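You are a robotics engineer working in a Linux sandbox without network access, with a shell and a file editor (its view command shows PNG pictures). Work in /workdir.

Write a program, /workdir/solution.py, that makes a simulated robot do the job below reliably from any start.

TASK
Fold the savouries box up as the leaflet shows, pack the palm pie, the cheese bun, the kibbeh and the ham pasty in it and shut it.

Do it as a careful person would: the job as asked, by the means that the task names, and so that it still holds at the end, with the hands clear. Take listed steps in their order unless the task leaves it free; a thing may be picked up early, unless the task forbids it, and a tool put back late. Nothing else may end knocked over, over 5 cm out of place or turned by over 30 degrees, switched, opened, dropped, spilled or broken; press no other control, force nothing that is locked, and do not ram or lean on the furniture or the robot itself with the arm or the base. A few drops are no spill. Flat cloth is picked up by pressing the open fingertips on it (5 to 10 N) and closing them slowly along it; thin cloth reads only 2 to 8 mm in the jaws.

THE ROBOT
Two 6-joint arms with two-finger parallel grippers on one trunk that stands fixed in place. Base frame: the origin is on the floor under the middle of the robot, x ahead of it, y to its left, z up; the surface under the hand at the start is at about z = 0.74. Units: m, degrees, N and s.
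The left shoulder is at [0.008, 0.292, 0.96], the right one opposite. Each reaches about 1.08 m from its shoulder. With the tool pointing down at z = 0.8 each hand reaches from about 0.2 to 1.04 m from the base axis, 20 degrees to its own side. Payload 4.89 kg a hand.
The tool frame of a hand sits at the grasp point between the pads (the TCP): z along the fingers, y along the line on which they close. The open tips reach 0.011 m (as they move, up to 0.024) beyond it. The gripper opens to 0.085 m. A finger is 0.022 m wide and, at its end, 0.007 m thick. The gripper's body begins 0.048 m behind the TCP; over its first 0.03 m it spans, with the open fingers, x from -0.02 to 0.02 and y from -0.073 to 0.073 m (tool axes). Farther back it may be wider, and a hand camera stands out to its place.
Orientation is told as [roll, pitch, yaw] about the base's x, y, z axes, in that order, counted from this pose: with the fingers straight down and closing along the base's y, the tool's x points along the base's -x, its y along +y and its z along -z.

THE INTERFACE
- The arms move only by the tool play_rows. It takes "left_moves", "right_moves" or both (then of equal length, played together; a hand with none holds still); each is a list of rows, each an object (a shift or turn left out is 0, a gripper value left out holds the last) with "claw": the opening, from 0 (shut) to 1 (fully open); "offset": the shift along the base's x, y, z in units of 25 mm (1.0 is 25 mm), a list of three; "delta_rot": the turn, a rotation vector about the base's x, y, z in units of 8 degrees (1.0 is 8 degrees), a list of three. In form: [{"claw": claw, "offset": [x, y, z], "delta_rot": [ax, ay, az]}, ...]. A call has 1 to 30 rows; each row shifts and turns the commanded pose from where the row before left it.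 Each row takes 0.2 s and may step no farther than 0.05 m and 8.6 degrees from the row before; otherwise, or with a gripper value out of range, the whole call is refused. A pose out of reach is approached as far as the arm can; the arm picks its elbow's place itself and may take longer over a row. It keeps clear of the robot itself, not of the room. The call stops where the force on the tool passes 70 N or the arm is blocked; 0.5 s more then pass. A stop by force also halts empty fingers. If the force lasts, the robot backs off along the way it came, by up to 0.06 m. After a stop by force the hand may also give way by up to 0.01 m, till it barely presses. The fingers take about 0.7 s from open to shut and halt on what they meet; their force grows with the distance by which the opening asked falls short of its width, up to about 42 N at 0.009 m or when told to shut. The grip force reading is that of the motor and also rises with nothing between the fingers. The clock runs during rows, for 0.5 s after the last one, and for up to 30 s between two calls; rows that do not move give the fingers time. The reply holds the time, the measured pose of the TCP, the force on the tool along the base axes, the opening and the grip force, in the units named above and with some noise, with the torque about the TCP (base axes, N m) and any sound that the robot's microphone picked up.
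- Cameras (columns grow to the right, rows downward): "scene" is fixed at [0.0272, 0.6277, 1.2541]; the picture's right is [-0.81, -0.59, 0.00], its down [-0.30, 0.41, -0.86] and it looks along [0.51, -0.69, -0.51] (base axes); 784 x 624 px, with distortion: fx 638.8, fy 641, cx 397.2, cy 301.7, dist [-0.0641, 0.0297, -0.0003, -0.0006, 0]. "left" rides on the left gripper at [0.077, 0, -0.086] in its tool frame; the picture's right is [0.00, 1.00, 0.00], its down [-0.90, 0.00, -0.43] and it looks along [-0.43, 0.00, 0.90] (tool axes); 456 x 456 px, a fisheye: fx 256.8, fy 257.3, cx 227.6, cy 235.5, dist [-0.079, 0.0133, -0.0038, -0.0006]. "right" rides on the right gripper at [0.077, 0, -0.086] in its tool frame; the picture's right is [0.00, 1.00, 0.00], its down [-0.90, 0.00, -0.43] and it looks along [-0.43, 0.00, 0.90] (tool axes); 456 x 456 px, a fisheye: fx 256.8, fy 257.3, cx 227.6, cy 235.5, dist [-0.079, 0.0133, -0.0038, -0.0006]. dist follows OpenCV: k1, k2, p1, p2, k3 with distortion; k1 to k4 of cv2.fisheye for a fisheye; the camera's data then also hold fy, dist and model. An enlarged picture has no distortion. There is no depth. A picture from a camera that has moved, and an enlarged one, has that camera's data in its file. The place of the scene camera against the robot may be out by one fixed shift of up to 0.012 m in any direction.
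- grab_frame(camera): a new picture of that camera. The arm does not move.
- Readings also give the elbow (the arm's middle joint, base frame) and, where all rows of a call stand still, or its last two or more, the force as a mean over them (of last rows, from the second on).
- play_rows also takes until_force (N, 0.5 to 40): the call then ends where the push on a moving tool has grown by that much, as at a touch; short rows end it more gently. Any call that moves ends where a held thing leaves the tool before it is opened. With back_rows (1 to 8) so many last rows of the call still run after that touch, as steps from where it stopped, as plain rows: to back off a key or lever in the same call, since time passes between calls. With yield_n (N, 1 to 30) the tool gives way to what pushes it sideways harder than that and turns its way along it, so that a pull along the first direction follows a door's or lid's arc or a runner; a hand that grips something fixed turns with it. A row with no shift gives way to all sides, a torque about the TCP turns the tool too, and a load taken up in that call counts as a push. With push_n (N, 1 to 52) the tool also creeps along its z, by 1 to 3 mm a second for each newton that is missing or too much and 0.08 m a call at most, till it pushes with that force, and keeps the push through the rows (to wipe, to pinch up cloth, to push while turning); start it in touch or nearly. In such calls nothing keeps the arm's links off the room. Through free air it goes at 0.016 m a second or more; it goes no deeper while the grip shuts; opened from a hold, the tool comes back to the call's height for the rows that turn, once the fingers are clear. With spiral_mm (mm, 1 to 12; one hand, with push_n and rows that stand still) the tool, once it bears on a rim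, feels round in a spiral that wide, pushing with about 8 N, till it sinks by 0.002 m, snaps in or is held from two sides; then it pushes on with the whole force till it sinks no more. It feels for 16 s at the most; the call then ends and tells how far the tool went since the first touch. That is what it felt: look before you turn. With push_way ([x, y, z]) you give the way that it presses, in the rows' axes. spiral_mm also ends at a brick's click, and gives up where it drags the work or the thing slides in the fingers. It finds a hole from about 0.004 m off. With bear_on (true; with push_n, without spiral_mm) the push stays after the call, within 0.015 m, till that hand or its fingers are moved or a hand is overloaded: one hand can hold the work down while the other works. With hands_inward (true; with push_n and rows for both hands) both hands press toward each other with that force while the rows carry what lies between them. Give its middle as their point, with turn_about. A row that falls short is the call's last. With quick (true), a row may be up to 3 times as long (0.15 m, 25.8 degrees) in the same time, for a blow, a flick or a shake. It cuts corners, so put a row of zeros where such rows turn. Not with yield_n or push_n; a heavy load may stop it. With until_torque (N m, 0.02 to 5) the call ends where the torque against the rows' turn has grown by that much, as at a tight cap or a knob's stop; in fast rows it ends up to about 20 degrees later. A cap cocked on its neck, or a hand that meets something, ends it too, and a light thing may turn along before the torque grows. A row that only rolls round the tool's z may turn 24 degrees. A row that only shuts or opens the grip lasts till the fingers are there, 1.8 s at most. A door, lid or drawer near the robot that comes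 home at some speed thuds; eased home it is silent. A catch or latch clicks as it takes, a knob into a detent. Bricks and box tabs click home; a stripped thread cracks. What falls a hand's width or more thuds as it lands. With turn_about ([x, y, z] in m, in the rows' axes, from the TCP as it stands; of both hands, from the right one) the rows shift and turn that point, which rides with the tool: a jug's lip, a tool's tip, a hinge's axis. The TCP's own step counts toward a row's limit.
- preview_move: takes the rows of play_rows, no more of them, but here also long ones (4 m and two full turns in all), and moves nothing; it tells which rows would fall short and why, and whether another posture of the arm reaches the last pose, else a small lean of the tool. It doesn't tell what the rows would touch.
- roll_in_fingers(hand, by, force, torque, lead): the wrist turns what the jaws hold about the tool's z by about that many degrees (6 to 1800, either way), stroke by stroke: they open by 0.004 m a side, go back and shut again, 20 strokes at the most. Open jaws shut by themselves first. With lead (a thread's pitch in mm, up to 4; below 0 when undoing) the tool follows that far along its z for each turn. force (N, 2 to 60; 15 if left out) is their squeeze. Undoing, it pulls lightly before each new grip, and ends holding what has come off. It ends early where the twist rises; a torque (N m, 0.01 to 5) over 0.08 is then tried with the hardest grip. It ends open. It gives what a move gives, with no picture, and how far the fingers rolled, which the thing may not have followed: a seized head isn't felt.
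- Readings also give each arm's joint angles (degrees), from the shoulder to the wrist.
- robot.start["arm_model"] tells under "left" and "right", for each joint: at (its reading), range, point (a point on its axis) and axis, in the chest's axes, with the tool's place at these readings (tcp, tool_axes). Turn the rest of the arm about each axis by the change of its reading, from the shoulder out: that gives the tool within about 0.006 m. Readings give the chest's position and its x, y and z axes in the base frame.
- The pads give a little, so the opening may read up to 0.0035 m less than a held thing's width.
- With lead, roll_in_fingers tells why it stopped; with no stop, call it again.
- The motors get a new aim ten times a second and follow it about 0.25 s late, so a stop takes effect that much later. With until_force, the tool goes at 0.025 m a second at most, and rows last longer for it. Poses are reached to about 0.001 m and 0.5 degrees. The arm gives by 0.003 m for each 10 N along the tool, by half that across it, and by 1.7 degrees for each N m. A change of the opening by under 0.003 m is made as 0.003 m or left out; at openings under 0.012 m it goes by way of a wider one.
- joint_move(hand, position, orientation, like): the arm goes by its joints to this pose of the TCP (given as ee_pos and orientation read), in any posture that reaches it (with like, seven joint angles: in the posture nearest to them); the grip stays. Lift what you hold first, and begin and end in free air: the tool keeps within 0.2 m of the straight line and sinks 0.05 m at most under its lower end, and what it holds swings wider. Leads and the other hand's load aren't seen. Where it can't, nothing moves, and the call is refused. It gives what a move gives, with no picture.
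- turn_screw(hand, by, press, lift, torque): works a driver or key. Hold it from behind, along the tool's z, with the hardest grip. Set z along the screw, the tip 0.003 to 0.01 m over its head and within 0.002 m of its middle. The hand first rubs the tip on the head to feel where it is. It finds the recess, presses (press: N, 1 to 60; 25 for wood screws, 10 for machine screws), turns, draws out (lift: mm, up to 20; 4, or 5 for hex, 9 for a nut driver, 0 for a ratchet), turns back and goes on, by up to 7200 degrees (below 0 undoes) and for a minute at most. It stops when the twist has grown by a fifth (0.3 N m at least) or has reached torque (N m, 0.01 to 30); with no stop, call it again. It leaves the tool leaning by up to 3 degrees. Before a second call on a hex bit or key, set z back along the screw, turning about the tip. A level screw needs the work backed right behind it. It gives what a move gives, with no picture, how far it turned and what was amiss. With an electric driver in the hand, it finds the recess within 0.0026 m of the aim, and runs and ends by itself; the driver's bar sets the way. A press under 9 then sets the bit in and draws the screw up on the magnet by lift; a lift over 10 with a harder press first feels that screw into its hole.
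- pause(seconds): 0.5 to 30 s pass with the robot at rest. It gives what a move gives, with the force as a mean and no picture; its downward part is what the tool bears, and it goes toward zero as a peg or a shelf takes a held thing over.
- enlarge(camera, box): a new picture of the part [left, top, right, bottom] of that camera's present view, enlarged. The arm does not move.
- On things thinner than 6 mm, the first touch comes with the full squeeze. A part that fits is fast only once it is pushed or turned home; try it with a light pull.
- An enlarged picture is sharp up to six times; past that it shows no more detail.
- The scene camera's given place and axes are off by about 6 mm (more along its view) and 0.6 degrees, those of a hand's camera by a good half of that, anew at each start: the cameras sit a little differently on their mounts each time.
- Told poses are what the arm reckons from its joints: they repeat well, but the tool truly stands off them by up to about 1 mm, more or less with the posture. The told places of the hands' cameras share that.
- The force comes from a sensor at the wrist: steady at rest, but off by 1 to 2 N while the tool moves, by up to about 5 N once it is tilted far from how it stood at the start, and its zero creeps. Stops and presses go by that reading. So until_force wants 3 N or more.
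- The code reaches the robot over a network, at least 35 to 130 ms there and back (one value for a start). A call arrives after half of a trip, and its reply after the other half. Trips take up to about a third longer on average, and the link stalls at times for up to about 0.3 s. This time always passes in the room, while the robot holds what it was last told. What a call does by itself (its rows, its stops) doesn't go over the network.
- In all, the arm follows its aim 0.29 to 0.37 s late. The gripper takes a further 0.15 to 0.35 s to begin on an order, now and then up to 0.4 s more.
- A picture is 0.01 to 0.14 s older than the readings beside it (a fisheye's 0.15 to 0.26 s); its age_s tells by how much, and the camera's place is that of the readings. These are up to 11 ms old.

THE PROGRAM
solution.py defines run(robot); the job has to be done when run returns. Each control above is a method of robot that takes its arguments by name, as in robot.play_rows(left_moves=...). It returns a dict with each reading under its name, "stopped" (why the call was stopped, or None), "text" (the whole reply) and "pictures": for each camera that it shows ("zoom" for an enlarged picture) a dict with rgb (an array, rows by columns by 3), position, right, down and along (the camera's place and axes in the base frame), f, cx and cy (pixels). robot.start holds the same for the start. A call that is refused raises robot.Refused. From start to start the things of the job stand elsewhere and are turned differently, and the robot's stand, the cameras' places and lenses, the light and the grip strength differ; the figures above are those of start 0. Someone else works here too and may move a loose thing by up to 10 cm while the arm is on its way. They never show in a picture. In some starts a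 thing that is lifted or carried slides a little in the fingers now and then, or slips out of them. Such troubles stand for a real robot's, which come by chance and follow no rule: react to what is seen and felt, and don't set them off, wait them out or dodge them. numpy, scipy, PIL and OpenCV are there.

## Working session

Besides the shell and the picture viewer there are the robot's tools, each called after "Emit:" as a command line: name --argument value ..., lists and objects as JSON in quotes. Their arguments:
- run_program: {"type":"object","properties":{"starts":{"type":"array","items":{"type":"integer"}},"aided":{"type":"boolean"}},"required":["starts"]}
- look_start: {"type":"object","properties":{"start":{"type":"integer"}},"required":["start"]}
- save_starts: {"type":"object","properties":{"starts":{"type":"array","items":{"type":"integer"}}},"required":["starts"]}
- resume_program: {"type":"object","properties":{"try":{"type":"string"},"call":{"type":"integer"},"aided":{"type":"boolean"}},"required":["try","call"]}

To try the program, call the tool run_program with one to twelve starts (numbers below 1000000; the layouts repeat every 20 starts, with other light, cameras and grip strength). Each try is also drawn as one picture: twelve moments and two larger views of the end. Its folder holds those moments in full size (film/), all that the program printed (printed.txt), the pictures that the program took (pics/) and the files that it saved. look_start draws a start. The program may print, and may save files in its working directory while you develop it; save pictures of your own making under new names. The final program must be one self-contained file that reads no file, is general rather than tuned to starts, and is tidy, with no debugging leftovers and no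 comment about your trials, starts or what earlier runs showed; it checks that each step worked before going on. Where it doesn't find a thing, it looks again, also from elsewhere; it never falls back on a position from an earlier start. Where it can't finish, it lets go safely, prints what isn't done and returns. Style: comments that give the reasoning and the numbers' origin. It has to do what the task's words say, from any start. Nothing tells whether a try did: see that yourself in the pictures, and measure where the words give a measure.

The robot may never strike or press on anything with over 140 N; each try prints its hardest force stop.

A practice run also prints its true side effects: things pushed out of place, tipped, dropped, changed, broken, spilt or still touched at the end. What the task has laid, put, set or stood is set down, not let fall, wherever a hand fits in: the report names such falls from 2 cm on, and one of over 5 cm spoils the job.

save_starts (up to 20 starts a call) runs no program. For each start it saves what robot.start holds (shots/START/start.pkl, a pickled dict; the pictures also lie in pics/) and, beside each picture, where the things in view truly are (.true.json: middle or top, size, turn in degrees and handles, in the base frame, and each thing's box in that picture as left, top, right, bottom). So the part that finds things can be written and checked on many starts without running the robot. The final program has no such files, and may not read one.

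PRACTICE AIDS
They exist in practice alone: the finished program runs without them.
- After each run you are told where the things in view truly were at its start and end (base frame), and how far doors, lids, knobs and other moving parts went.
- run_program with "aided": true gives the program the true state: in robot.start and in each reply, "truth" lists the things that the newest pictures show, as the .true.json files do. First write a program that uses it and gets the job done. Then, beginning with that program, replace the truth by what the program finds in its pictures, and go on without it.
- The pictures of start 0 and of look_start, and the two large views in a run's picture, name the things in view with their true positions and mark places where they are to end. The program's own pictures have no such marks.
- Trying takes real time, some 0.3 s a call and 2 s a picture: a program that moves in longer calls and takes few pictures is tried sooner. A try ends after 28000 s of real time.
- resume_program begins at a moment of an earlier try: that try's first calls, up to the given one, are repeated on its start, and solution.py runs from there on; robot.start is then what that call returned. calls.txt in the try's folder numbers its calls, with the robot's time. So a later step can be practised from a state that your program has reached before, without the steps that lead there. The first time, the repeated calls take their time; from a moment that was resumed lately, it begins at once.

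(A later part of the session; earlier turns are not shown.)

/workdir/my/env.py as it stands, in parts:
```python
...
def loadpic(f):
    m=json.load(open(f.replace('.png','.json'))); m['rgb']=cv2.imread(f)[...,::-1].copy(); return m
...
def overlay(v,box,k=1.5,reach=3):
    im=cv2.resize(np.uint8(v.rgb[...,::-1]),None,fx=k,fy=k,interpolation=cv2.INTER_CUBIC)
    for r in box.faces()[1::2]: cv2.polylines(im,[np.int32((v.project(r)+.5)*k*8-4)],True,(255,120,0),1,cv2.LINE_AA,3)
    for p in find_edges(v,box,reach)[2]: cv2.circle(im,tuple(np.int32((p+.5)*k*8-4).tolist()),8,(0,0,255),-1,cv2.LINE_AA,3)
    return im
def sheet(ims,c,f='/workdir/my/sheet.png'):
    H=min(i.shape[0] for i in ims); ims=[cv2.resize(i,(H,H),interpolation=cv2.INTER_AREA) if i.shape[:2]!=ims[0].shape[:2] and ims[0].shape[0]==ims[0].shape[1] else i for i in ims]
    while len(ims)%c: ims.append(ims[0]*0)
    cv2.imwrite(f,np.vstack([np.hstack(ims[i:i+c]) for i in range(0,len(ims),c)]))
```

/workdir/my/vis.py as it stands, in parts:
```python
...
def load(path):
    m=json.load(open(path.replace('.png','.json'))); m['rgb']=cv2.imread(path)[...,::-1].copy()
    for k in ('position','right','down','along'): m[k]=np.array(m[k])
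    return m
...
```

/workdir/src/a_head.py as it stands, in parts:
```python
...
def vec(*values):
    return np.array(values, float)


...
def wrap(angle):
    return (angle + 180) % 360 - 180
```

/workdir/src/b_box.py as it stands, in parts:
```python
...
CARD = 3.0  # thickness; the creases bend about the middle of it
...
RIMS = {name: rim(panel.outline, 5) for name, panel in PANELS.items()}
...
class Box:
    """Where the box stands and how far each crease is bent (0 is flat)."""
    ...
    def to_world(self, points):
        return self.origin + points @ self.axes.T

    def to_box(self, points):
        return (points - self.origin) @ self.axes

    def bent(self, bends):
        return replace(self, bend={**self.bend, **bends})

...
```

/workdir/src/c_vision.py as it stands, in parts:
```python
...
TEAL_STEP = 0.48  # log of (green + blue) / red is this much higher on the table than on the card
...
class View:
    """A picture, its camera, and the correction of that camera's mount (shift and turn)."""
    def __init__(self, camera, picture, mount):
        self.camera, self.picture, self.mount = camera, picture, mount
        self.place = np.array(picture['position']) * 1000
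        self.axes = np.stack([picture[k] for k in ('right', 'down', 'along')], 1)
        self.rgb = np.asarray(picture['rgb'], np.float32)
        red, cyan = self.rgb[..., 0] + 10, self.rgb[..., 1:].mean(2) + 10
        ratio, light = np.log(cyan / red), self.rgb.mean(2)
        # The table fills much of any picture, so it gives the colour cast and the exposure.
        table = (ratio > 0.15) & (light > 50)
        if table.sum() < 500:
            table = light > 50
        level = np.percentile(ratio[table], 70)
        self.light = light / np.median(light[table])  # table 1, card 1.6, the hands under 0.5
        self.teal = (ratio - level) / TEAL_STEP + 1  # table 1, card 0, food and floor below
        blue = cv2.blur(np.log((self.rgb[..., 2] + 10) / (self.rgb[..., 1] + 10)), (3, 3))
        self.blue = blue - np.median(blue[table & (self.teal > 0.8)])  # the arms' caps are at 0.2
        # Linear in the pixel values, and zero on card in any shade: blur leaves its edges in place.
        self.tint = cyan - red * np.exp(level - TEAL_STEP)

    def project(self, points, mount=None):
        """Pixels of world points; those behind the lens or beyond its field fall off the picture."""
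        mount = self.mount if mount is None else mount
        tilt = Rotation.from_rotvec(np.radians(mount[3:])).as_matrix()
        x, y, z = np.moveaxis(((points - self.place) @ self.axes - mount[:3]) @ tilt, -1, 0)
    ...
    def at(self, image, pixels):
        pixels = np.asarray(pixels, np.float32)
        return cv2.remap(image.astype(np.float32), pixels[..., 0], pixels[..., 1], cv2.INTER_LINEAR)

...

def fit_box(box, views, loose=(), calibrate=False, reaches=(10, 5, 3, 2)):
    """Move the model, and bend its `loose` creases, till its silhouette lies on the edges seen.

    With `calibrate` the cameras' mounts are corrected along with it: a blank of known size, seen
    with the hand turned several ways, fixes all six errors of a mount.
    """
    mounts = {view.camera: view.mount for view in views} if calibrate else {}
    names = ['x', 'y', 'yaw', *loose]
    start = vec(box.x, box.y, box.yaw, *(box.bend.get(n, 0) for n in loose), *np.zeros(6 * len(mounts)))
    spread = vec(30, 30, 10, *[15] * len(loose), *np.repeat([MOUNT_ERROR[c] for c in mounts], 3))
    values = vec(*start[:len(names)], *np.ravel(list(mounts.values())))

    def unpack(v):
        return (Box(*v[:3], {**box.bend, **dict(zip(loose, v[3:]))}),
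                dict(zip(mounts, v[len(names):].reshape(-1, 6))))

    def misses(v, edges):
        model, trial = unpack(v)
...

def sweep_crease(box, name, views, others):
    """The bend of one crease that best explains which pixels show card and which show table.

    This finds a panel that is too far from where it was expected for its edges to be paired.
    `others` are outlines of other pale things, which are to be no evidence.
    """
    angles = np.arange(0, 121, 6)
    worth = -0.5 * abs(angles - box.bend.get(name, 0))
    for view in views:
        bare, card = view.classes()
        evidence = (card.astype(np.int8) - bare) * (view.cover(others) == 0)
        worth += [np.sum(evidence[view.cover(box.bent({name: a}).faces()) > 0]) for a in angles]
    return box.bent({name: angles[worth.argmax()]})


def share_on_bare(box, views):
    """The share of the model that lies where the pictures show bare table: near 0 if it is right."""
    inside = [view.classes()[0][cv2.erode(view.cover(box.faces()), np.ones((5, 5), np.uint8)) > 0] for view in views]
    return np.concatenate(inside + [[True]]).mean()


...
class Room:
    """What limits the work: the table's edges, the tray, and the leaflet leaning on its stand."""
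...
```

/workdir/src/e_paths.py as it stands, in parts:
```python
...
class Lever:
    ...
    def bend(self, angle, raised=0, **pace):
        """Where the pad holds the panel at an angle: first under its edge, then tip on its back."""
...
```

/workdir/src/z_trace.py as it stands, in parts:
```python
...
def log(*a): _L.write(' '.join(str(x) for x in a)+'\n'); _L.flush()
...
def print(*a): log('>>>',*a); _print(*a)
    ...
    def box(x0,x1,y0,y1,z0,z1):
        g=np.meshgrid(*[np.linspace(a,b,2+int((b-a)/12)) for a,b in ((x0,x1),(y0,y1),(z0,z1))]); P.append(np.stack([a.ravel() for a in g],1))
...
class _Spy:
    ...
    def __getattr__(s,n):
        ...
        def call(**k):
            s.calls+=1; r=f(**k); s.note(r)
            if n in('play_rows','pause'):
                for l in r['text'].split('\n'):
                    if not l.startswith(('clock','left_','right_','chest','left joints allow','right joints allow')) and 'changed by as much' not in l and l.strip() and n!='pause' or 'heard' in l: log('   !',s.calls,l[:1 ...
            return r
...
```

```bash
cd /workdir && sed -i "s/'left joints allow','right joints allow'))/'left joints allow','right joints allow','stops so far'))/" src/z_trace.py; cat > lg <<'EOF'
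#!/bin/sh
# lg RUN START [from-line-regex]
grep -v 'stops so far' /workdir/runs/$1_start$2*/log.txt | sed -n "/${3:-.}/,\$p" | sed 's/(the readings are from.*//; s/ g3[0-9]\.[0-9]//; s/w0g3[0-9]\.[0-9]/w0/g' | cut -c1-${W:-190}
EOF
chmod +x lg; ./lg 044 0 '^survey'
```

```text
survey (470.2 -34.7 25.0) {-1: 'right', 1: 'left'} err(-0.2 1.5 -0.1)
#15 18s hold:1077<fold L(-120 34 133)w47 R(1 -45 127)w0  
  see#19  [e796 d0.2 b0.000] err(-0.3 1.3 -0.2)  0.2s 
#20 23s hold:1080<fold R(-0 -45 6)F(-16 3 54)w0  
#21 24s hold:1082<fold R(-0 -45 6)F(1 1 39)w0  
  see#25  [e615 d0.2 b0.000] err(0.2 1.2 -0.2)  0.2s 
#26 28s press_edge:1146<lift L(-108 34 3)F(-15 2 3)w49g8.4 R(-1 -45 6)F(5 1 37)w0  
#27 31s lift:1156<fold L(-100 35 29)F(-12 5 1)w49g5.8 R(-0 -45 6)F(6 0 36)w0 LS=30 
#29 40s fold:1170 L(-77 34 103)w47 R(-0 -45 6)F(2 1 37)w0 LS=70 
  see#33  [e469 d0.2 b0.000] err(0.0 1.3 -0.2)  0.2s 
== DONE 0 fold up a side at call 33, 41s
#34 45s press_edge:1146<lift L(109 34 4)F(12 -1 -1)w49g6.9 R(-1 -45 6)F(-4 0 40)w0  
#35 48s lift:1156<fold L(100 34 31)F(10 3 2)w49g5.6 R(-2 -45 6)F(-5 -0 40)w0 RS=32 
#37 57s fold:1170 L(78 34 104)w47 R(-2 -45 6)F(1 1 38)w0 RS=70 
  see#41  [e459 d0.2 b0.000] err(-0.3 1.3 -0.4)  0.2s 
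== DONE 1 fold up a side at call 41, 58s
#43 68s fold_ears:1183 L(-92 52 103)w50 R(2 -50 6)F(8 -12 35)w0 |box(8.7 -31.3 3.4) LBE=20 
  see#47  [e281 d1.1 b0.001] err(-3.0 1.7 -0.7) LBE=89/20 RS=66/70 0.3s 
   ! 49 stopped in row 11 (right hand): the force on the tool passed its limit at 70 N 
#49 79s fold_ears:1183 L(91 53 42)w50 |box(-1.1 -14.3 -4.3) RBE=10 
>>> turn in two ears: a move fell short (stopped in row 11 (right hand): the force on the tool passed its limit at 70 N 
#50 83s back_off:1099 L(90 54 171)w62 R(-9 -21 167)w12 |box(-1.4 -14.1 -4.3)  
#51 85s  L(-1 261 179)w85 R(0 -140 179)w85 |box(-1.3 -14.2 -4.3)  
  see#55  [e560 d0.2 b0.001] err(-0.2 1.0 -0.2) LBE=90/20 RBE=0/10 0.3s 
  plan (493 -72 22) -> (460 60 -10) margin 32 1.8s
#56 90s slide_to:1129<make_room L(-1 261 178)w85 R(-81 -10 120)w70  
  see#60  [e593 d0.2 b0.001] err(-0.3 0.6 -0.2) LBE=90/20 RBE=0/10 0.2s 
#61 97s slide_to:1131<make_room R(-80 -10 23)w3g36.5 LS=90 
#63 108s slide_to:1137<make_room L(-1 259 179)w85 R(-82 -10 124)w70 |box(3.9 -0.1 0.7) LS=70 
  see#67  [e608 d0.2 b0.001] err(-0.9 0.6 -0.3) LBE=90/20 RBE=0/10 0.2s 
#68 111s hold:1077<fold_ears L(-129 113 111)w14 R(0 -45 128)w0  
  see#72  [e550 d0.2 b0.000] err(-0.7 1.0 -0.3) LBE=92/20 RBE=0/10 0.2s 
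#73 115s hold:1080<fold_ears R(0 -45 6)F(-9 -5 44)w0  
#74 116s hold:1082<fold_ears R(0 -45 6)F(-1 1 43)w0  
  see#78  [e374 d0.3 b0.001] err(-0.3 1.2 -0.3) LBE=91/20 RBE=0/10 0.2s 
#80 127s fold_ears:1183 L(91 53 104)w50 R(-0 -45 6)F(-1 1 43)w0 RBE=92 RS=63 
  see#84  [e433 d0.2 b0.000] err(-0.6 1.1 -0.3) LBE=91/20 RBE=99/92 0.3s 
== DONE 2 turn in two ears at call 84, 128s
#85 131s let_go:1093<hold R(-0 -46 103)w0  
#86 133s hold:1077<fold_ears L(-2 39 128)w0 R(-127 -115 111)w14  
  see#90  [e569 d0.2 b0.001] err(-0.4 1.0 -0.3) LBE=91/20 RBE=108/92 0.2s 
#91 137s hold:1080<fold_ears L(-1 39 8)F(-11 -4 60)w0  
#92 138s hold:1082<fold_ears L(-1 39 8)F(-1 3 40)w0  
  see#96  [e362 d0.2 b0.000] err(-0.3 1.3 -0.1) LBE=91/20 RBE=105/92 0.2s 
#98 148s fold_ears:1183 L(-1 40 8)F(1 5 38)w0 R(-92 -54 103)w50 LFE=89 LS=63 
  see#102  [e384 d0.2 b0.000] err(-0.4 1.2 -0.2) LBE=91/20 RBE=105/92 0.3s 
   ! 103 stopped in row 30 (right hand): the held thing left the tool; the commanded pose is now the measured one
#104 160s fold_ears:1183 L(-2 38 8)F(-3 -2 40)w0 R(91 -55 105)w50 RFE=94 
  see#108  [e413 d0.2 b0.000] err(-0.9 0.9 -0.3) LBE=90/20 RBE=108/92 0.3s 
== DONE 3 turn in two ears at call 108, 161s
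#109 167s press_edge:1146<lift L(-1 39 8)F(-1 4 40)w0 R(0 -168 3)F(2 -15 2)w49g7.5  
#110 172s lift:1156<lock_front L(-1 39 8)F(-1 4 40)w0 R(0 -150 42)F(-0 -8 5)w48g4.7 IW=34 WT=15 
#113 188s lock_front:1193 L(-1 39 8)F(-1 -0 40)w0 R(-1 -107 134)w47 FW=64 IW=18 LS=54 RS=53 WT=29 HANDS 11@56/71
  see#117  [e425 d0.3 b0.000] err(-0.7 1.6 -0.2) WT=24/29 IW=24/18 LBE=90/20 RBE=97/92 0.4s 
#120 205s lock_front:1201 L(-1 38 8)F(-3 1 40)w0 R(-1 -152 132)w38 LS=58 RS=56 
#121 207s let_go:1093<lock_front L(-2 38 103)w0  
#122 209s lock_front:1203 L(-0 78 110)w85  
  see#126  [e578 d0.3 b0.000] err(-0.2 1.3 -0.0) WT=25/29 IW=23/18 LBE=89/20 RBE=100/92 0.3s 
#127 215s lock_front:1205 L(-0 78 36)w50  
#130 231s lock_front:1206 R(-1 -78 29)w2 |box(1.1 34.0 -0.1) FW=78 RS=58 WT=32 
>>> lock the front wall: the inner wall did not roll down
#131 234s back_off:1099 L(-0 78 171)w62 R(-1 -79 165)w14 |box(1.1 40.9 -0.2) FW=64 WT=29 
#132 237s  L(-0 260 179)w85 R(-0 -140 179)w85 |box(1.2 40.6 -0.2)  
#137 240s see:1058 L(-0 260 179)w85 R(-0 -140 179)w85 |box(1.2 40.6 -0.2)  
  see#141  [e241 d1.8 b0.042] [e607 d0.4 b0.000] err(-0.6 1.5 -0.2) WT=21/29 IW=26/18 LFE=85/89 RBE=99/91 1.5s 
#142 246s hold:1077<lock_front L(-1 40 128)w0 R(1 -179 133)w47  
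  see#146  [e507 d0.3 b0.000] err(-0.4 1.3 -0.1) WT=23/29 IW=23/18 RBE=100/91 0.2s 
#147 250s hold:1080<lock_front L(-0 40 8)F(-13 -4 60)w0  
#148 251s hold:1082<lock_front L(-0 40 8)F(1 -1 39)w0  
  see#152  [e305 d0.4 b0.000] err(-0.6 1.5 -0.2) WT=25/29 IW=22/18 LFE=85/89 RBE=100/91 0.2s 
#154 263s lock_front:1195 L(-0 40 8)F(1 -3 38)w0 R(1 -107 134)w47 LFE=92 WT=35 HANDS 12@30/44
  see#158  [e416 d0.3 b0.000] err(-0.8 1.5 -0.2) WT=27/35 IW=27/18 LFE=86/92 RBE=96/92 0.4s 
#161 280s lock_front:1201 L(-0 40 8)F(-0 -1 40)w0 R(1 -152 133)w38 LS=61 RS=55 
#162 282s let_go:1093<lock_front L(-1 41 103)w0  
#163 284s lock_front:1203 L(-0 79 110)w85  
  see#167  [e605 d0.3 b0.000] err(-0.5 1.4 -0.0) WT=28/35 IW=26/18 RBE=98/92 0.3s 
#168 290s lock_front:1205 L(-0 79 36)w50  
#171 305s lock_front:1206 R(1 -79 29)w2 |box(-0.3 67.0 0.3) FW=17 IW=21 LS=70 RS=70 WT=70 
>>> lock the front wall: the inner wall did not roll down
#172 308s back_off:1099 L(-0 79 172)w62 R(1 -79 166)w14 |box(-0.1 68.2 0.3) FW=31 IW=18 WT=55 
#173 311s  L(-0 260 180)w85 R(-1 -141 179)w85 |box(0.0 68.2 0.3)  
#178 314s see:1058 L(-0 260 179)w85 R(-1 -141 179)w85 |box(0.0 68.2 0.3)  
  see#182  [e226 d1.2 b0.073] [e573 d0.3 b0.001] err(-0.5 1.7 -0.1) WT=51/55 IW=22/18 LFE=33/92 RFE=27/94 RBE=98/91 1.6s 
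GIVE UP
```

```bash
cd /workdir && ./lg 044 7 '^survey'; echo; ./lg 044 18 '^survey'; grep -n "def ear" -A22 dev/steps.py
```

```text
survey (480.2 281.2 -47.9) {-1: 'right', 1: 'left'} err(-0.5 -0.2 0.0)
#15 20s hold:1077<fold L(-119 35 133)w47 R(2 -44 128)w0g18.1  
  see#19  [e692 d0.2 b0.000] err(-0.3 -0.3 -0.0)  0.2s 
#20 25s hold:1080<fold R(1 -44 6)F(2 -9 36)w0g11.9  
#21 26s hold:1082<fold R(1 -44 6)F(1 -1 38)w0g12.0  
  see#25  [e543 d0.2 b0.000] err(-0.3 -0.4 0.2)  0.2s 
#26 32s press_edge:1146<lift L(-107 36 2)F(-14 0 1)w50g7.4 R(2 -44 6)F(6 -2 39)w0g12.1  
#27 35s lift:1156<fold L(-98 36 30)F(-12 2 2)w50g6.7 R(2 -44 6)F(6 -2 39)w0g12.7 LS=31 
#29 44s fold:1170 L(-76 35 104)w47 R(2 -44 6)F(1 0 38)w0g11.7 LBE=-2 LFE=-2 LS=70 
  see#33  [e398 d0.2 b0.000] err(-0.2 -0.1 0.1)  0.2s 
== DONE 0 fold up a side at call 33, 45s
#34 50s press_edge:1146<lift L(108 36 3)F(12 0 -0)w50g6.0 R(1 -44 6)F(-3 -2 39)w0g11.8  
#35 53s lift:1156<fold L(99 36 32)F(10 3 1)w50g4.9 R(1 -44 6)F(-5 -2 38)w0g12.0 RS=33 
#37 62s fold:1170 L(78 35 104)w47 R(1 -44 6)F(1 -0 39)w0g12.4 RS=70 
  see#41  [e406 d0.2 b0.000] err(-0.8 -0.3 0.1)  0.2s 
== DONE 1 fold up a side at call 41, 63s
#43 73s fold_ears:1183 L(-92 55 105)w50 R(2 -46 6)F(3 -7 40)w0g11.9 LBE=91 LS=63 
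  see#47  [e396 d0.3 b0.000] err(-0.0 -0.5 0.1)  0.3s 
#49 84s fold_ears:1183 L(93 56 104)w50 R(1 -44 6)F(3 -6 39)w0g12.1 RBE=91 RS=63 
  see#53  [e467 d0.2 b0.000] err(-1.0 -0.5 0.1)  0.3s 
== DONE 2 turn in two ears at call 53, 86s
#54 89s let_go:1093<hold R(3 -44 102)w0g17.9  
#55 91s hold:1077<fold_ears L(1 41 128)w0g17.9 R(-125 -113 111)w14  
  see#59  [e525 d0.2 b0.000] err(-0.3 -0.5 0.1) LS=60/63 0.2s 
#60 96s hold:1080<fold_ears L(1 41 7)F(-4 -11 61)w0g12.3  
#61 97s hold:1082<fold_ears L(2 41 7)F(-1 -1 40)w0g11.9  
  see#65  [e379 d0.2 b0.000] err(-0.1 -0.5 0.1) LBE=96/92 0.2s 
#67 108s fold_ears:1183 L(3 42 7)F(7 1 39)w0g12.0 R(-91 -53 103)w50 |box(3.7 1.7 1.8) LBE=94 LS=68 RBE=94 RS=59 
  see#71  [e426 d0.2 b0.000] err(-0.4 -0.4 0.1) LBE=99/94 0.3s 
>>> turn in two ears: an ear still stands out
#72 115s back_off:1099 L(-3 36 156)w12 R(-97 -52 172)w62 LBE=90 LS=62 RBE=91 RS=56 
#73 117s  L(-4 255 167)w85 R(-0 -141 180)w85  
  see#77  [e679 d0.2 b0.000] err(-0.5 -0.2 0.1) LBE=94/90 0.4s 
#78 121s hold:1077<fold_ears L(-4 35 116)w0g13.3 R(-127 -115 112)w14  
  see#82  [e519 d0.2 b0.000] err(-0.4 -0.2 0.2) LBE=96/90 0.2s 
   ! 83 stopped in row 8 (left hand): the force on the tool passed its limit at 88 N 
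#83 125s hold:1080<fold_ears L(-3 38 8)F(1 0 5)w0g12.7 |box(-3.1 2.4 0.5)  
>>> turn in two ears: a move fell short (stopped in row 8 (left hand): the force on the tool passed its limit at 88 N 
#84 128s back_off:1099 L(-4 37 170)w12 R(-127 -114 166)w26 |box(-3.6 2.4 0.5)  
#85 130s  L(0 260 180)w85 R(-0 -141 180)w85 |box(-3.7 2.2 0.6)  
  see#89  [e693 d0.2 b0.000] err(-0.3 -0.2 0.1)  0.4s 
GIVE UP

survey (594.0 204.2 61.5) {-1: 'right', 1: 'left'} err(-0.2 0.9 -0.1)
#15 20s hold:1077<fold L(-119 35 131)w47 R(0 -45 128)w0g16.5  
  see#19  [e573 d0.2 b0.000] err(-0.2 0.8 -0.3)  0.2s 
#20 25s hold:1080<fold R(0 -45 6)F(-11 8 38)w0g10.5  
#21 25s hold:1082<fold R(0 -45 6)F(-1 3 36)w0g10.8  
  see#25  [e449 d0.2 b0.000] err(0.9 0.6 -0.2)  0.2s 
#26 30s press_edge:1146<lift L(-108 35 2)F(-16 3 2)w51g8.6 R(-0 -45 6)F(5 2 34)w0g11.0  
#27 33s lift:1156<fold L(-100 35 28)F(-13 4 2)w50g6.9 R(-0 -45 5)F(9 -0 33)w0g10.6 LS=29 
#29 43s fold:1170 L(-78 35 103)w46 R(0 -45 6)F(1 0 36)w0g10.6 |box(1.0 -1.1 -1.1) LS=70 
  see#33  [e434 d0.2 b0.000] err(0.8 0.8 -0.2)  0.2s 
== DONE 0 fold up a side at call 33, 44s
#34 48s press_edge:1146<lift L(108 35 3)F(10 -0 0)w49g4.9 R(-1 -45 6)F(-3 2 36)w0g11.4  
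#35 51s lift:1156<fold L(99 36 29)F(11 2 1)w50g6.6 R(-2 -45 6)F(-5 1 37)w0g11.5 |box(-2.3 -1.2 1.1) RS=30 
#37 60s fold:1170 L(78 34 103)w47 R(-2 -45 6)F(0 0 35)w0g11.4 |box(-2.3 -1.2 1.1) RS=70 
  see#41  [e370 d0.3 b0.000] err(0.2 0.7 -0.3)  0.2s 
== DONE 1 fold up a side at call 41, 62s
#43 72s fold_ears:1183 L(-91 53 105)w58g1.6 R(0 -51 5)F(1 -12 35)w0g11.1 |box(1.8 -17.6 3.2) LBE=8 LFE=-2 
  see#47  [e353 d0.3 b0.000] err(-0.3 0.7 -0.6) RS=65/70 0.3s 
>>> turn in two ears: an ear still stands out
#48 78s back_off:1099 L(-91 75 174)w70 R(-6 -24 148)w12 |box(-1.9 4.3 0.4)  
#49 79s  L(-1 261 179)w85 R(-3 -131 161)w85 |box(-1.7 4.0 0.3)  
  see#53  [e527 d0.2 b0.000] err(-0.5 1.1 -0.3)  0.3s 
#54 83s hold:1077<fold_ears L(-128 115 112)w14 R(-3 -36 110)w0g16.6  
  see#58  [e453 d0.3 b0.000] err(0.3 0.6 -0.4) LS=66/70 0.2s 
   ! 59 stopped in row 6 (right hand): the force on the tool passed its limit at 70 N 
#59 86s hold:1080<fold_ears R(-5 -35 7)F(-1 3 4)w6  
>>> turn in two ears: a move fell short (stopped in row 6 (right hand): the force on the tool passed its limit at 70 N 
#60 89s back_off:1099 L(-129 116 166)w26 R(-4 -35 167)w18 |box(5.4 -0.8 1.2)  
#61 92s  L(-0 260 179)w85 R(0 -140 179)w85 |box(5.4 -0.9 1.2)  
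  see#65  [e537 d0.2 b0.000] err(-0.2 0.8 -0.1)  0.3s 
GIVE UP
37:def ear(g,h,sx,sy,cam,lam=8):
38-    R=tool(cam,X*sx,lam); M=rv(np.cross(Z,X*sx),lam); O=V(81.6*sx,78.4*sy,1.5)
39-    A=lambda a,b,z,w,**k:g.at(O+M@V(-a*sx,b*sy,z),R,w,-X*sx,**k)
40-    z=20; W=50
41-    g.go({h:[up(g,h),A(-36,36,80,W),A(-36,36,z+10,W),A(-36,36,z,W),A(10,32,z,W,step=10),A(22,20,z,W,step=10),A(24,0,z,W,step=10),A(24,-24,z,W,step=10)]})
42-    g.mini('ear swept',h,-X*sx)
43-    w=12
44-    g.go({h:[A(w-1.5,-26,z,w,n=4),{},{}]}); g.mini('ear pinched',h,-X*sx)
45-    g.go({h:[A(24,-24,z,W,n=4),A(24,-24,z+50,W,step=20)]}); g.mini('ear rest')
46-def chain(t1,t2,t3,r=52.5):
47-    u=lambda a:V(*cs(a))
48-    return V(0,1.5)+53*u(t1)+6.9*u(t1+t2)+r*u(t1+t2+t3)
49-def front_raise(g,h,holder,cam):
50-    out=-Y; dr=lift(g,h,holder,'IW',(0,-138),out,56,cam,45)
51-    R=tool(cam,out,6); H=V(0,-81.6,0)+out*(dr+1)
52-    A=lambda r,z,**k:g.at(H+out*r+Z*z,R,47,out,**k)
53-    def face(t1,t2,below,N):
54-        a=t1+t2; c,s=cs(a)
55-        if a<90:
56-            r,z=chain(t1,t2*0.4,t2*0.6); return A(r+1.5*s-0.1*below-0.4*N,z-1.5*c-below)
57-        r,z=chain(t1,t2*0.4,t2*0.6,52.5-below); return A(r+1.5*s-0.4*N,z-1.5*c)
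58-    L=112.4
59-    g.go({h:[A(56.4+56*0.707+9,40,n=2),A(L+3,24),A(L+5,2.5,n=2),A(L,2.5)]+[face(0,a,np.interp(a,[10,50],[7,13]),np.interp(a,[10,50],[10,4])) for a in range(10,56,5)],holder:[{}]*8+[dict(d=-out*2.0,n=8)]}); g.mini('a',h,out)
```

```bash
cd /workdir && ls runs/044_start13/pics | grep png | tr '\n' ' ' | cut -c1-700; echo; grep -n "hold(" dev/e*.py | grep -v "def " | tail -12 | cut -c1-220; grep -n "def hold" -A10 dev/steps.py
```

```text
000_left.png 000_right.png 000_scene.png 003_left.png 004_right.png 008_left.png 009_right.png 013_left.png 014_right.png 016_scene.png 020_scene.png 021_left.png 022_right.png 027_scene.png 028_left.png 029_right.png 037_scene.png 038_left.png 039_right.png 047_scene.png 048_left.png 049_right.png 056_scene.png 057_left.png 058_right.png 061_scene.png 062_left.png 063_right.png 066_scene.png 067_left.png 068_right.png 074_scene.png 075_left.png 076_right.png 079_scene.png 080_left.png 081_right.png 086_scene.png 087_left.png 088_right.png 093_scene.png 094_left.png 095_right.png 100_scene.png 101_left.png 102_right.png 106_scene.png 107_left.png 108_right.png 112_scene.png 113_left.png 114_

dev/e14.py:4:    hold(g,F,(0,165),-Y,22); g.mini('hold',F); g.look('scene'); g.fix()
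dev/e15.py:6:    hold(g,F,(0,0),-Y,15,press=35); g.mini('hold',F); g.look('scene'); g.fix()
dev/e19.py:4:    hold(g,F,(0,0),-Y,15,press=35); g.mini('hold',F); g.look('scene'); g.fix()
dev/e21.py:8:    hold(g,F,(0,0),-Y,15,press=35); g.mini('hold',F); g.look('scene'); g.fix()
dev/e8.py:3:    hold(g,F,(0,-45),-Y,22,{B:[over(g,(-81.6,35),-X,53.4,Y)]}); g.mini('hold',F)
dev/e8.py:9:    hold(g,B,(0,20),Y,30); g.mini('hold',B); g.look('scene'); g.fix()
dev/e9.py:3:    hold(g,F,(0,-45),-Y,22,{B:[over(g,(-81.6,35),-X,53.4,Y)]}); g.mini('hold',F)
dev/e9.py:9:    hold(g,B,(0,20),Y,30); g.mini('hold',B); g.look('scene'); g.fix()
3:def hold(g,h,p,away,lean,other=None,press=42,side=V(0,0,0)):
4-    R=tool(away,away,lean); p=V(*p,3)
5-    g.go({h:[up(g,h),g.at(p+Z*85,R,0),g.at(p+Z*15,R,0),g.at(p+Z*5,R,0),g.at(p-Z*press*0.35,R,0,step=7)],**(other or {})})
6-    trim(g,h,side+Z*press)
7-def trim(g,h,want):
8-    g.go({h:[dict(d=(g.F(h)-want)*V(0.3,0.3,0.35))]})
9-def release(g,h):
10-    p,R=g.meas(h); return [dict(p=p+Z*2,step=8),dict(p=V(p[0],p[1],850))]
11-def over(g,hinge,out,L,cam,z=75):
12-    return g.at(V(*hinge,z)+out*(L+8),tool(cam,out,6),47,out)
13-def lift(g,h,holder,name,hinge,out,L,cam,top=30):
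```

```bash
cd /workdir && cat >> my/env.py <<'EOF'

def seen(run,start):
    d=glob.glob(f'/workdir/runs/{run}_start{start}')[0]; S=pickle.load(open(d+'/seen.pkl','rb'))
    calls=[l.split() for l in open(d+'/calls.txt')]; out={}
    pics=sorted(glob.glob(d+'/pics/*.png'),key=lambda f:int(f.split('/')[-1].split('_')[0]))
    for s in S:
        n=sum(c[3]=='grab_frame' and int(c[0])>s['call'] for c in calls)
        s['files']=pics[len(pics)-n-3:len(pics)-n]; out[s['call']]=s
    return out
def unpack(s):
    views=[View(f.split('_')[-1][:-4],loadpic(f),s['mounts'][f.split('_')[-1][:-4]]) for f in s['files']]
    room=Room(); room.edges=s['room'][0]; room.tray=Box(*s['room'][1]); room.leaflet=Box(*s['room'][2])
    return views,room,Box(*s['before']),Box(*s['after']),s['true'] and Box(*s['true'])
def crop(v,box,k=1.0,H=456):
    if v.camera!='scene': return overlay(v,box,1)
    c=v.project(box.to_world(vec(0,60,20))); im=overlay(v,box,1.9); x,y=np.clip(np.int32(c*1.9-H/2),0,[im.shape[1]-H,im.shape[0]-H]); return im[y:y+H,x:x+H]
EOF
cat > my/t6.py <<'EOF'
exec(open('/workdir/my/env.py').read())
ims=[]
for a in sys.argv[1:]:
    r,k,c=a.split(':'); s=seen(r,k)[int(c)]; views,room,b0,b1,t=unpack(s)
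    ims+=[crop(v,b1) for v in views]
sheet(ims,3)
EOF
python3 my/t6.py 044:13:64 044:13:81 044:0:47
```

```text
(no output)
```

View /workdir/my/sheet.png

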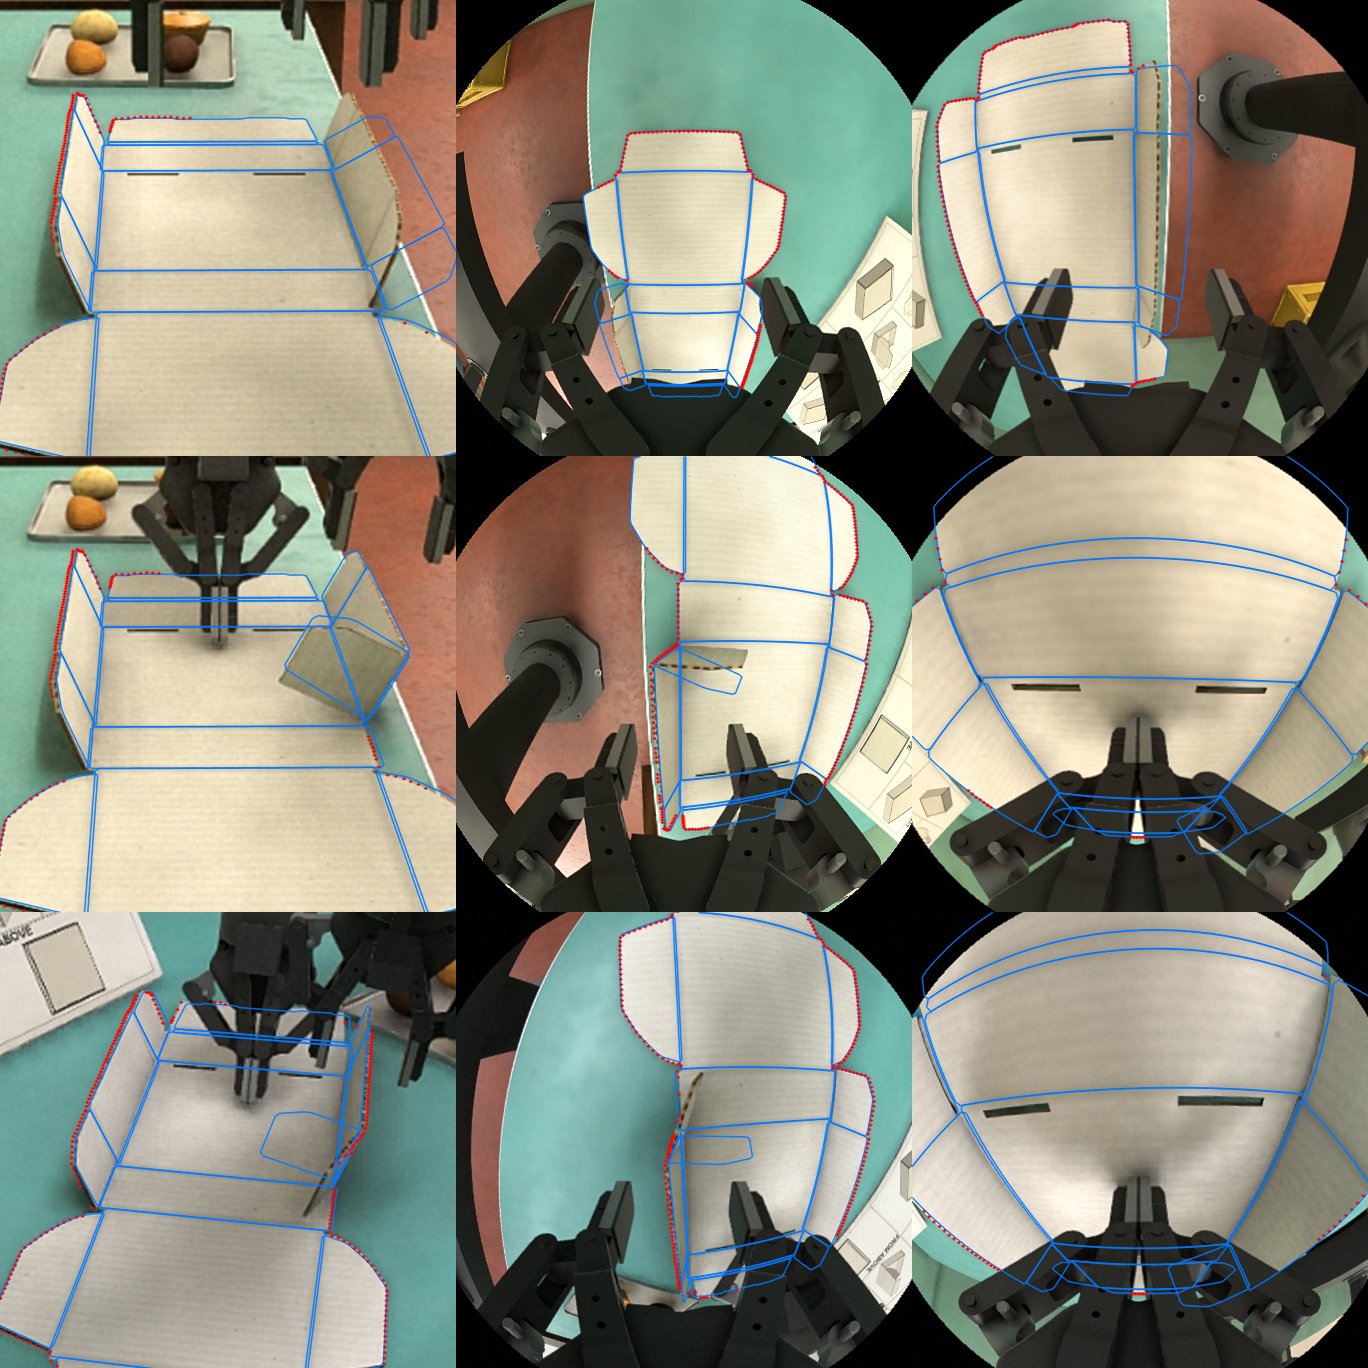

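```bash
cd /workdir && python3 - <<'EOF'
import re
p='src/c_vision.py'; s=open(p).read()
a=s.index('def sweep_crease'); b=s.index('def share_on_bare')
s=s[:a]+'''def sweep_creases(box, names, views):
    """Bend each of these creases, from the base outward, to where its panel's outline shows best.

    A raised panel often stands before other card or the floor, and may be far from where it was
    expected. Its brown cut edge and its shade still show, so here any kind of edge counts.
    """
    for name in (name for name in PANELS if name in names):
        riders = [name]
        for other, panel in PANELS.items():
            if panel.parent in riders and other not in names:
                riders.append(other)
        angles = np.arange(-4, 125, 2)
        rims = []
        for angle in angles:
            frames = box.bent({name: angle}).frames()
            rims.append(np.hstack([
                np.stack([RIMS[n][0] + Z * z, RIMS[n][0] + Z * z + np.cross(Z, RIMS[n][1])]) @ frames[n][0].T + frames[n][1]
                for n in riders for z in (0, CARD)]))
        # Where little is seen, the expected bend stands.
        worth = -0.15 * np.minimum(abs(angles - box.bend.get(name, 0)), 40)
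        for view in views:
            pixel, along = np.moveaxis(view.project(np.array(rims)), 1, 0)
            length = np.linalg.norm(along - pixel, axis=-1) + 1e-9
            du, dv = np.moveaxis(along - pixel, -1, 0) / length
            slopes = view.at(view.slopes, pixel).reshape(*length.shape, 2, 2)
            across, lengthwise = (np.linalg.norm(slopes[..., 0, :] * a[..., None] + slopes[..., 1, :] * b[..., None], axis=-1)
                                  for a, b in ((dv, -du), (du, dv)))
            worth += np.sum(np.clip((across - lengthwise) / 0.06, 0, 1) * np.minimum(length, 1), 1)
        box = box.bent({name: angles[worth.argmax()]})
    return box


'''+s[b:]
s=s.replace('''        self.tint = cyan - red * np.exp(level - TEAL_STEP)
''','''        self.tint = cyan - red * np.exp(level - TEAL_STEP)
        # Change of shade and of colour from pixel to pixel, by columns and by rows, off the hands.
        shades = cv2.GaussianBlur(np.float32(np.dstack([np.log(self.light + 0.1), ratio])), (0, 0), 0.8)
        off_hands = cv2.dilate(cv2.morphologyEx(np.uint8(self.light < 0.45), cv2.MORPH_OPEN, np.ones((5, 5))), np.ones((9, 9))) == 0
        self.slopes = np.dstack(np.gradient(shades, axis=(1, 0))) * off_hands[..., None]
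''')
s=s.replace("def fit_box(box, views, loose=(), calibrate=False, reaches=(10, 5, 3, 2)):","def fit_box(box, views, loose=(), slack=3, calibrate=False, reaches=(10, 5, 3, 2)):").replace("*[15] * len(loose)","*[slack] * len(loose)")
open(p,'w').write(s)
EOF
cat > my/t7.py <<'EOF'
exec(open('/workdir/my/env.py').read())
_N={'front wall':'FW','wall top':'WT','inner wall':'IW','back wall':'BW','lid':'lid','flap':'flap'}
for sx,n in ((-1,'L'),(1,'R')): _N['side',sx]=n+'S'; _N['wing',sx]=n+'W'; _N['ear',sx,-1]=n+'FE'; _N['ear',sx,1]=n+'BE'
for a in sys.argv[1:]:
    r,k=a.split(':'); last=None
    for c,s in seen(r,k).items():
        views,room,b0,b1,t=unpack(s); exp=s['args'][0] if s['args'] else {}
        if not t or not any(v>5 for v in t.bend.values()): continue
        # start from the true earlier state, with the pose as fitted
        names=[n for n in PANELS if (n in exp or t.bend.get(n,0)>5) and n not in s['firm']]
        box=Box(b1.x,b1.y,b1.yaw,{**{n:t.bend.get(n,0) for n in s['firm']},**{n:exp.get(n,b0.bend.get(n,0)) for n in names}})
        t0=time.time(); b=sweep_creases(box,names,views); f=fit_box(b,views,names)
        d=t.to_box(f.box.origin)
        print(a,c,f'e{f.edges} err({d[0]:.1f} {d[1]:.1f} {wrap(f.box.yaw-t.yaw):.1f})',' '.join(f"{_N[n]}={b.bend[n]:.0f}>{f.box.bend[n]:.0f}/{t.bend.get(n,0):.0f}" for n in names if abs(f.box.bend[n]-t.bend.get(n,0))>4),f'{time.time()-t0:.1f}s')
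EOF
python3 my/t7.py 044:13 044:0 044:7 044:18
```

```text
044:13 33 e396 err(0.2 -0.7 0.1)  0.1s
044:13 41 e313 err(-0.1 -1.0 0.1)  0.1s
044:13 53 e474 err(0.1 -0.7 0.1)  0.1s
044:13 58 e466 err(0.2 -0.7 0.2)  0.1s
044:13 64 e450 err(-0.0 -0.8 0.1)  0.2s
044:13 69 e451 err(-0.1 -0.5 0.1)  0.1s
044:13 75 e342 err(0.1 -0.8 0.0)  0.1s
044:13 81 e360 err(0.1 -0.8 0.1)  0.2s
044:13 87 e298 err(-0.3 -0.6 0.1)  0.2s
044:13 93 e405 err(0.0 -0.3 0.0)  0.2s
044:13 99 e304 err(0.1 -0.3 -0.0)  0.2s
044:13 105 e341 err(0.2 -0.5 0.0)  0.2s
044:13 111 e276 err(-0.4 -0.8 0.1)  0.2s
044:13 117 e452 err(-0.0 -0.8 0.1)  0.2s
044:13 122 e408 err(-0.0 -0.6 0.0)  0.2s
044:13 129 e466 err(-0.5 -0.7 -0.0)  0.2s
044:0 33 e476 err(0.1 1.3 -0.2)  0.1s
044:0 41 e460 err(-0.3 1.3 -0.4)  0.1s
044:0 47 e450 err(-0.1 1.0 -0.0)  0.2s
044:0 55 e621 err(-0.2 1.0 -0.1)  0.2s
044:0 60 e647 err(-0.3 0.6 -0.2)  0.2s
044:0 67 e663 err(-0.9 0.7 -0.3)  0.2s
044:0 72 e586 err(-0.8 1.0 -0.3)  0.2s
044:0 78 e405 err(-0.3 1.2 -0.3)  0.2s
044:0 84 e454 err(-0.7 1.1 -0.3)  0.2s
044:0 90 e581 err(-0.4 1.0 -0.3)  0.2s
044:0 96 e359 err(-0.4 1.3 -0.1)  0.2s
044:0 102 e388 err(-0.5 1.2 -0.2)  0.2s
044:0 108 e412 err(-0.9 0.9 -0.3)  0.2s
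044:0 117 e428 err(-0.8 1.6 -0.3) WT=22>22/29 IW=28>26/18 0.3s
044:0 126 e600 err(-0.1 1.2 -0.0) WT=-4>-4/29 IW=52>52/18 0.3s
044:0 141 e609 err(-0.6 1.5 -0.1) WT=6>7/29 IW=40>40/18 0.3s
044:0 146 e509 err(-0.4 1.3 -0.1) WT=-2>0/29 IW=42>44/18 0.3s
044:0 152 e307 err(-0.6 1.5 -0.2) WT=-4>-2/29 IW=44>46/18 0.3s
044:0 158 e420 err(-0.9 1.5 -0.2) WT=24>24/35 IW=32>30/18 0.3s
044:0 167 e608 err(-0.4 1.4 0.0) WT=20>19/35 IW=36>35/18 0.3s
044:0 182 e601 err(-0.7 1.6 -0.2) WT=20>23/55 IW=46>49/18 0.3s
044:7 33 e399 err(-0.2 -0.1 0.1)  0.1s
044:7 41 e407 err(-0.8 -0.3 0.1)  0.1s
044:7 47 e396 err(-0.1 -0.5 0.1)  0.2s
044:7 53 e467 err(-0.9 -0.5 0.1)  0.2s
044:7 59 e523 err(-0.4 -0.5 0.0)  0.2s
044:7 65 e379 err(-0.1 -0.5 0.1)  0.2s
044:7 71 e426 err(-0.4 -0.4 0.1) RBE=108>108/94 0.2s
044:7 77 e684 err(-0.5 -0.2 0.1)  0.2s
044:7 82 e525 err(-0.4 -0.2 0.2)  0.2s
044:7 89 e682 err(-0.3 -0.2 0.1)  0.2s
044:18 33 e435 err(0.9 0.8 -0.2)  0.1s
044:18 41 e370 err(0.3 0.7 -0.3)  0.1s
044:18 47 e352 err(-0.1 0.7 -0.5)  0.1s
044:18 53 e528 err(-0.5 1.1 -0.3)  0.1s
044:18 58 e445 err(-0.0 0.6 -0.4)  0.2s
044:18 65 e537 err(-0.1 0.8 -0.1)  0.1s
```

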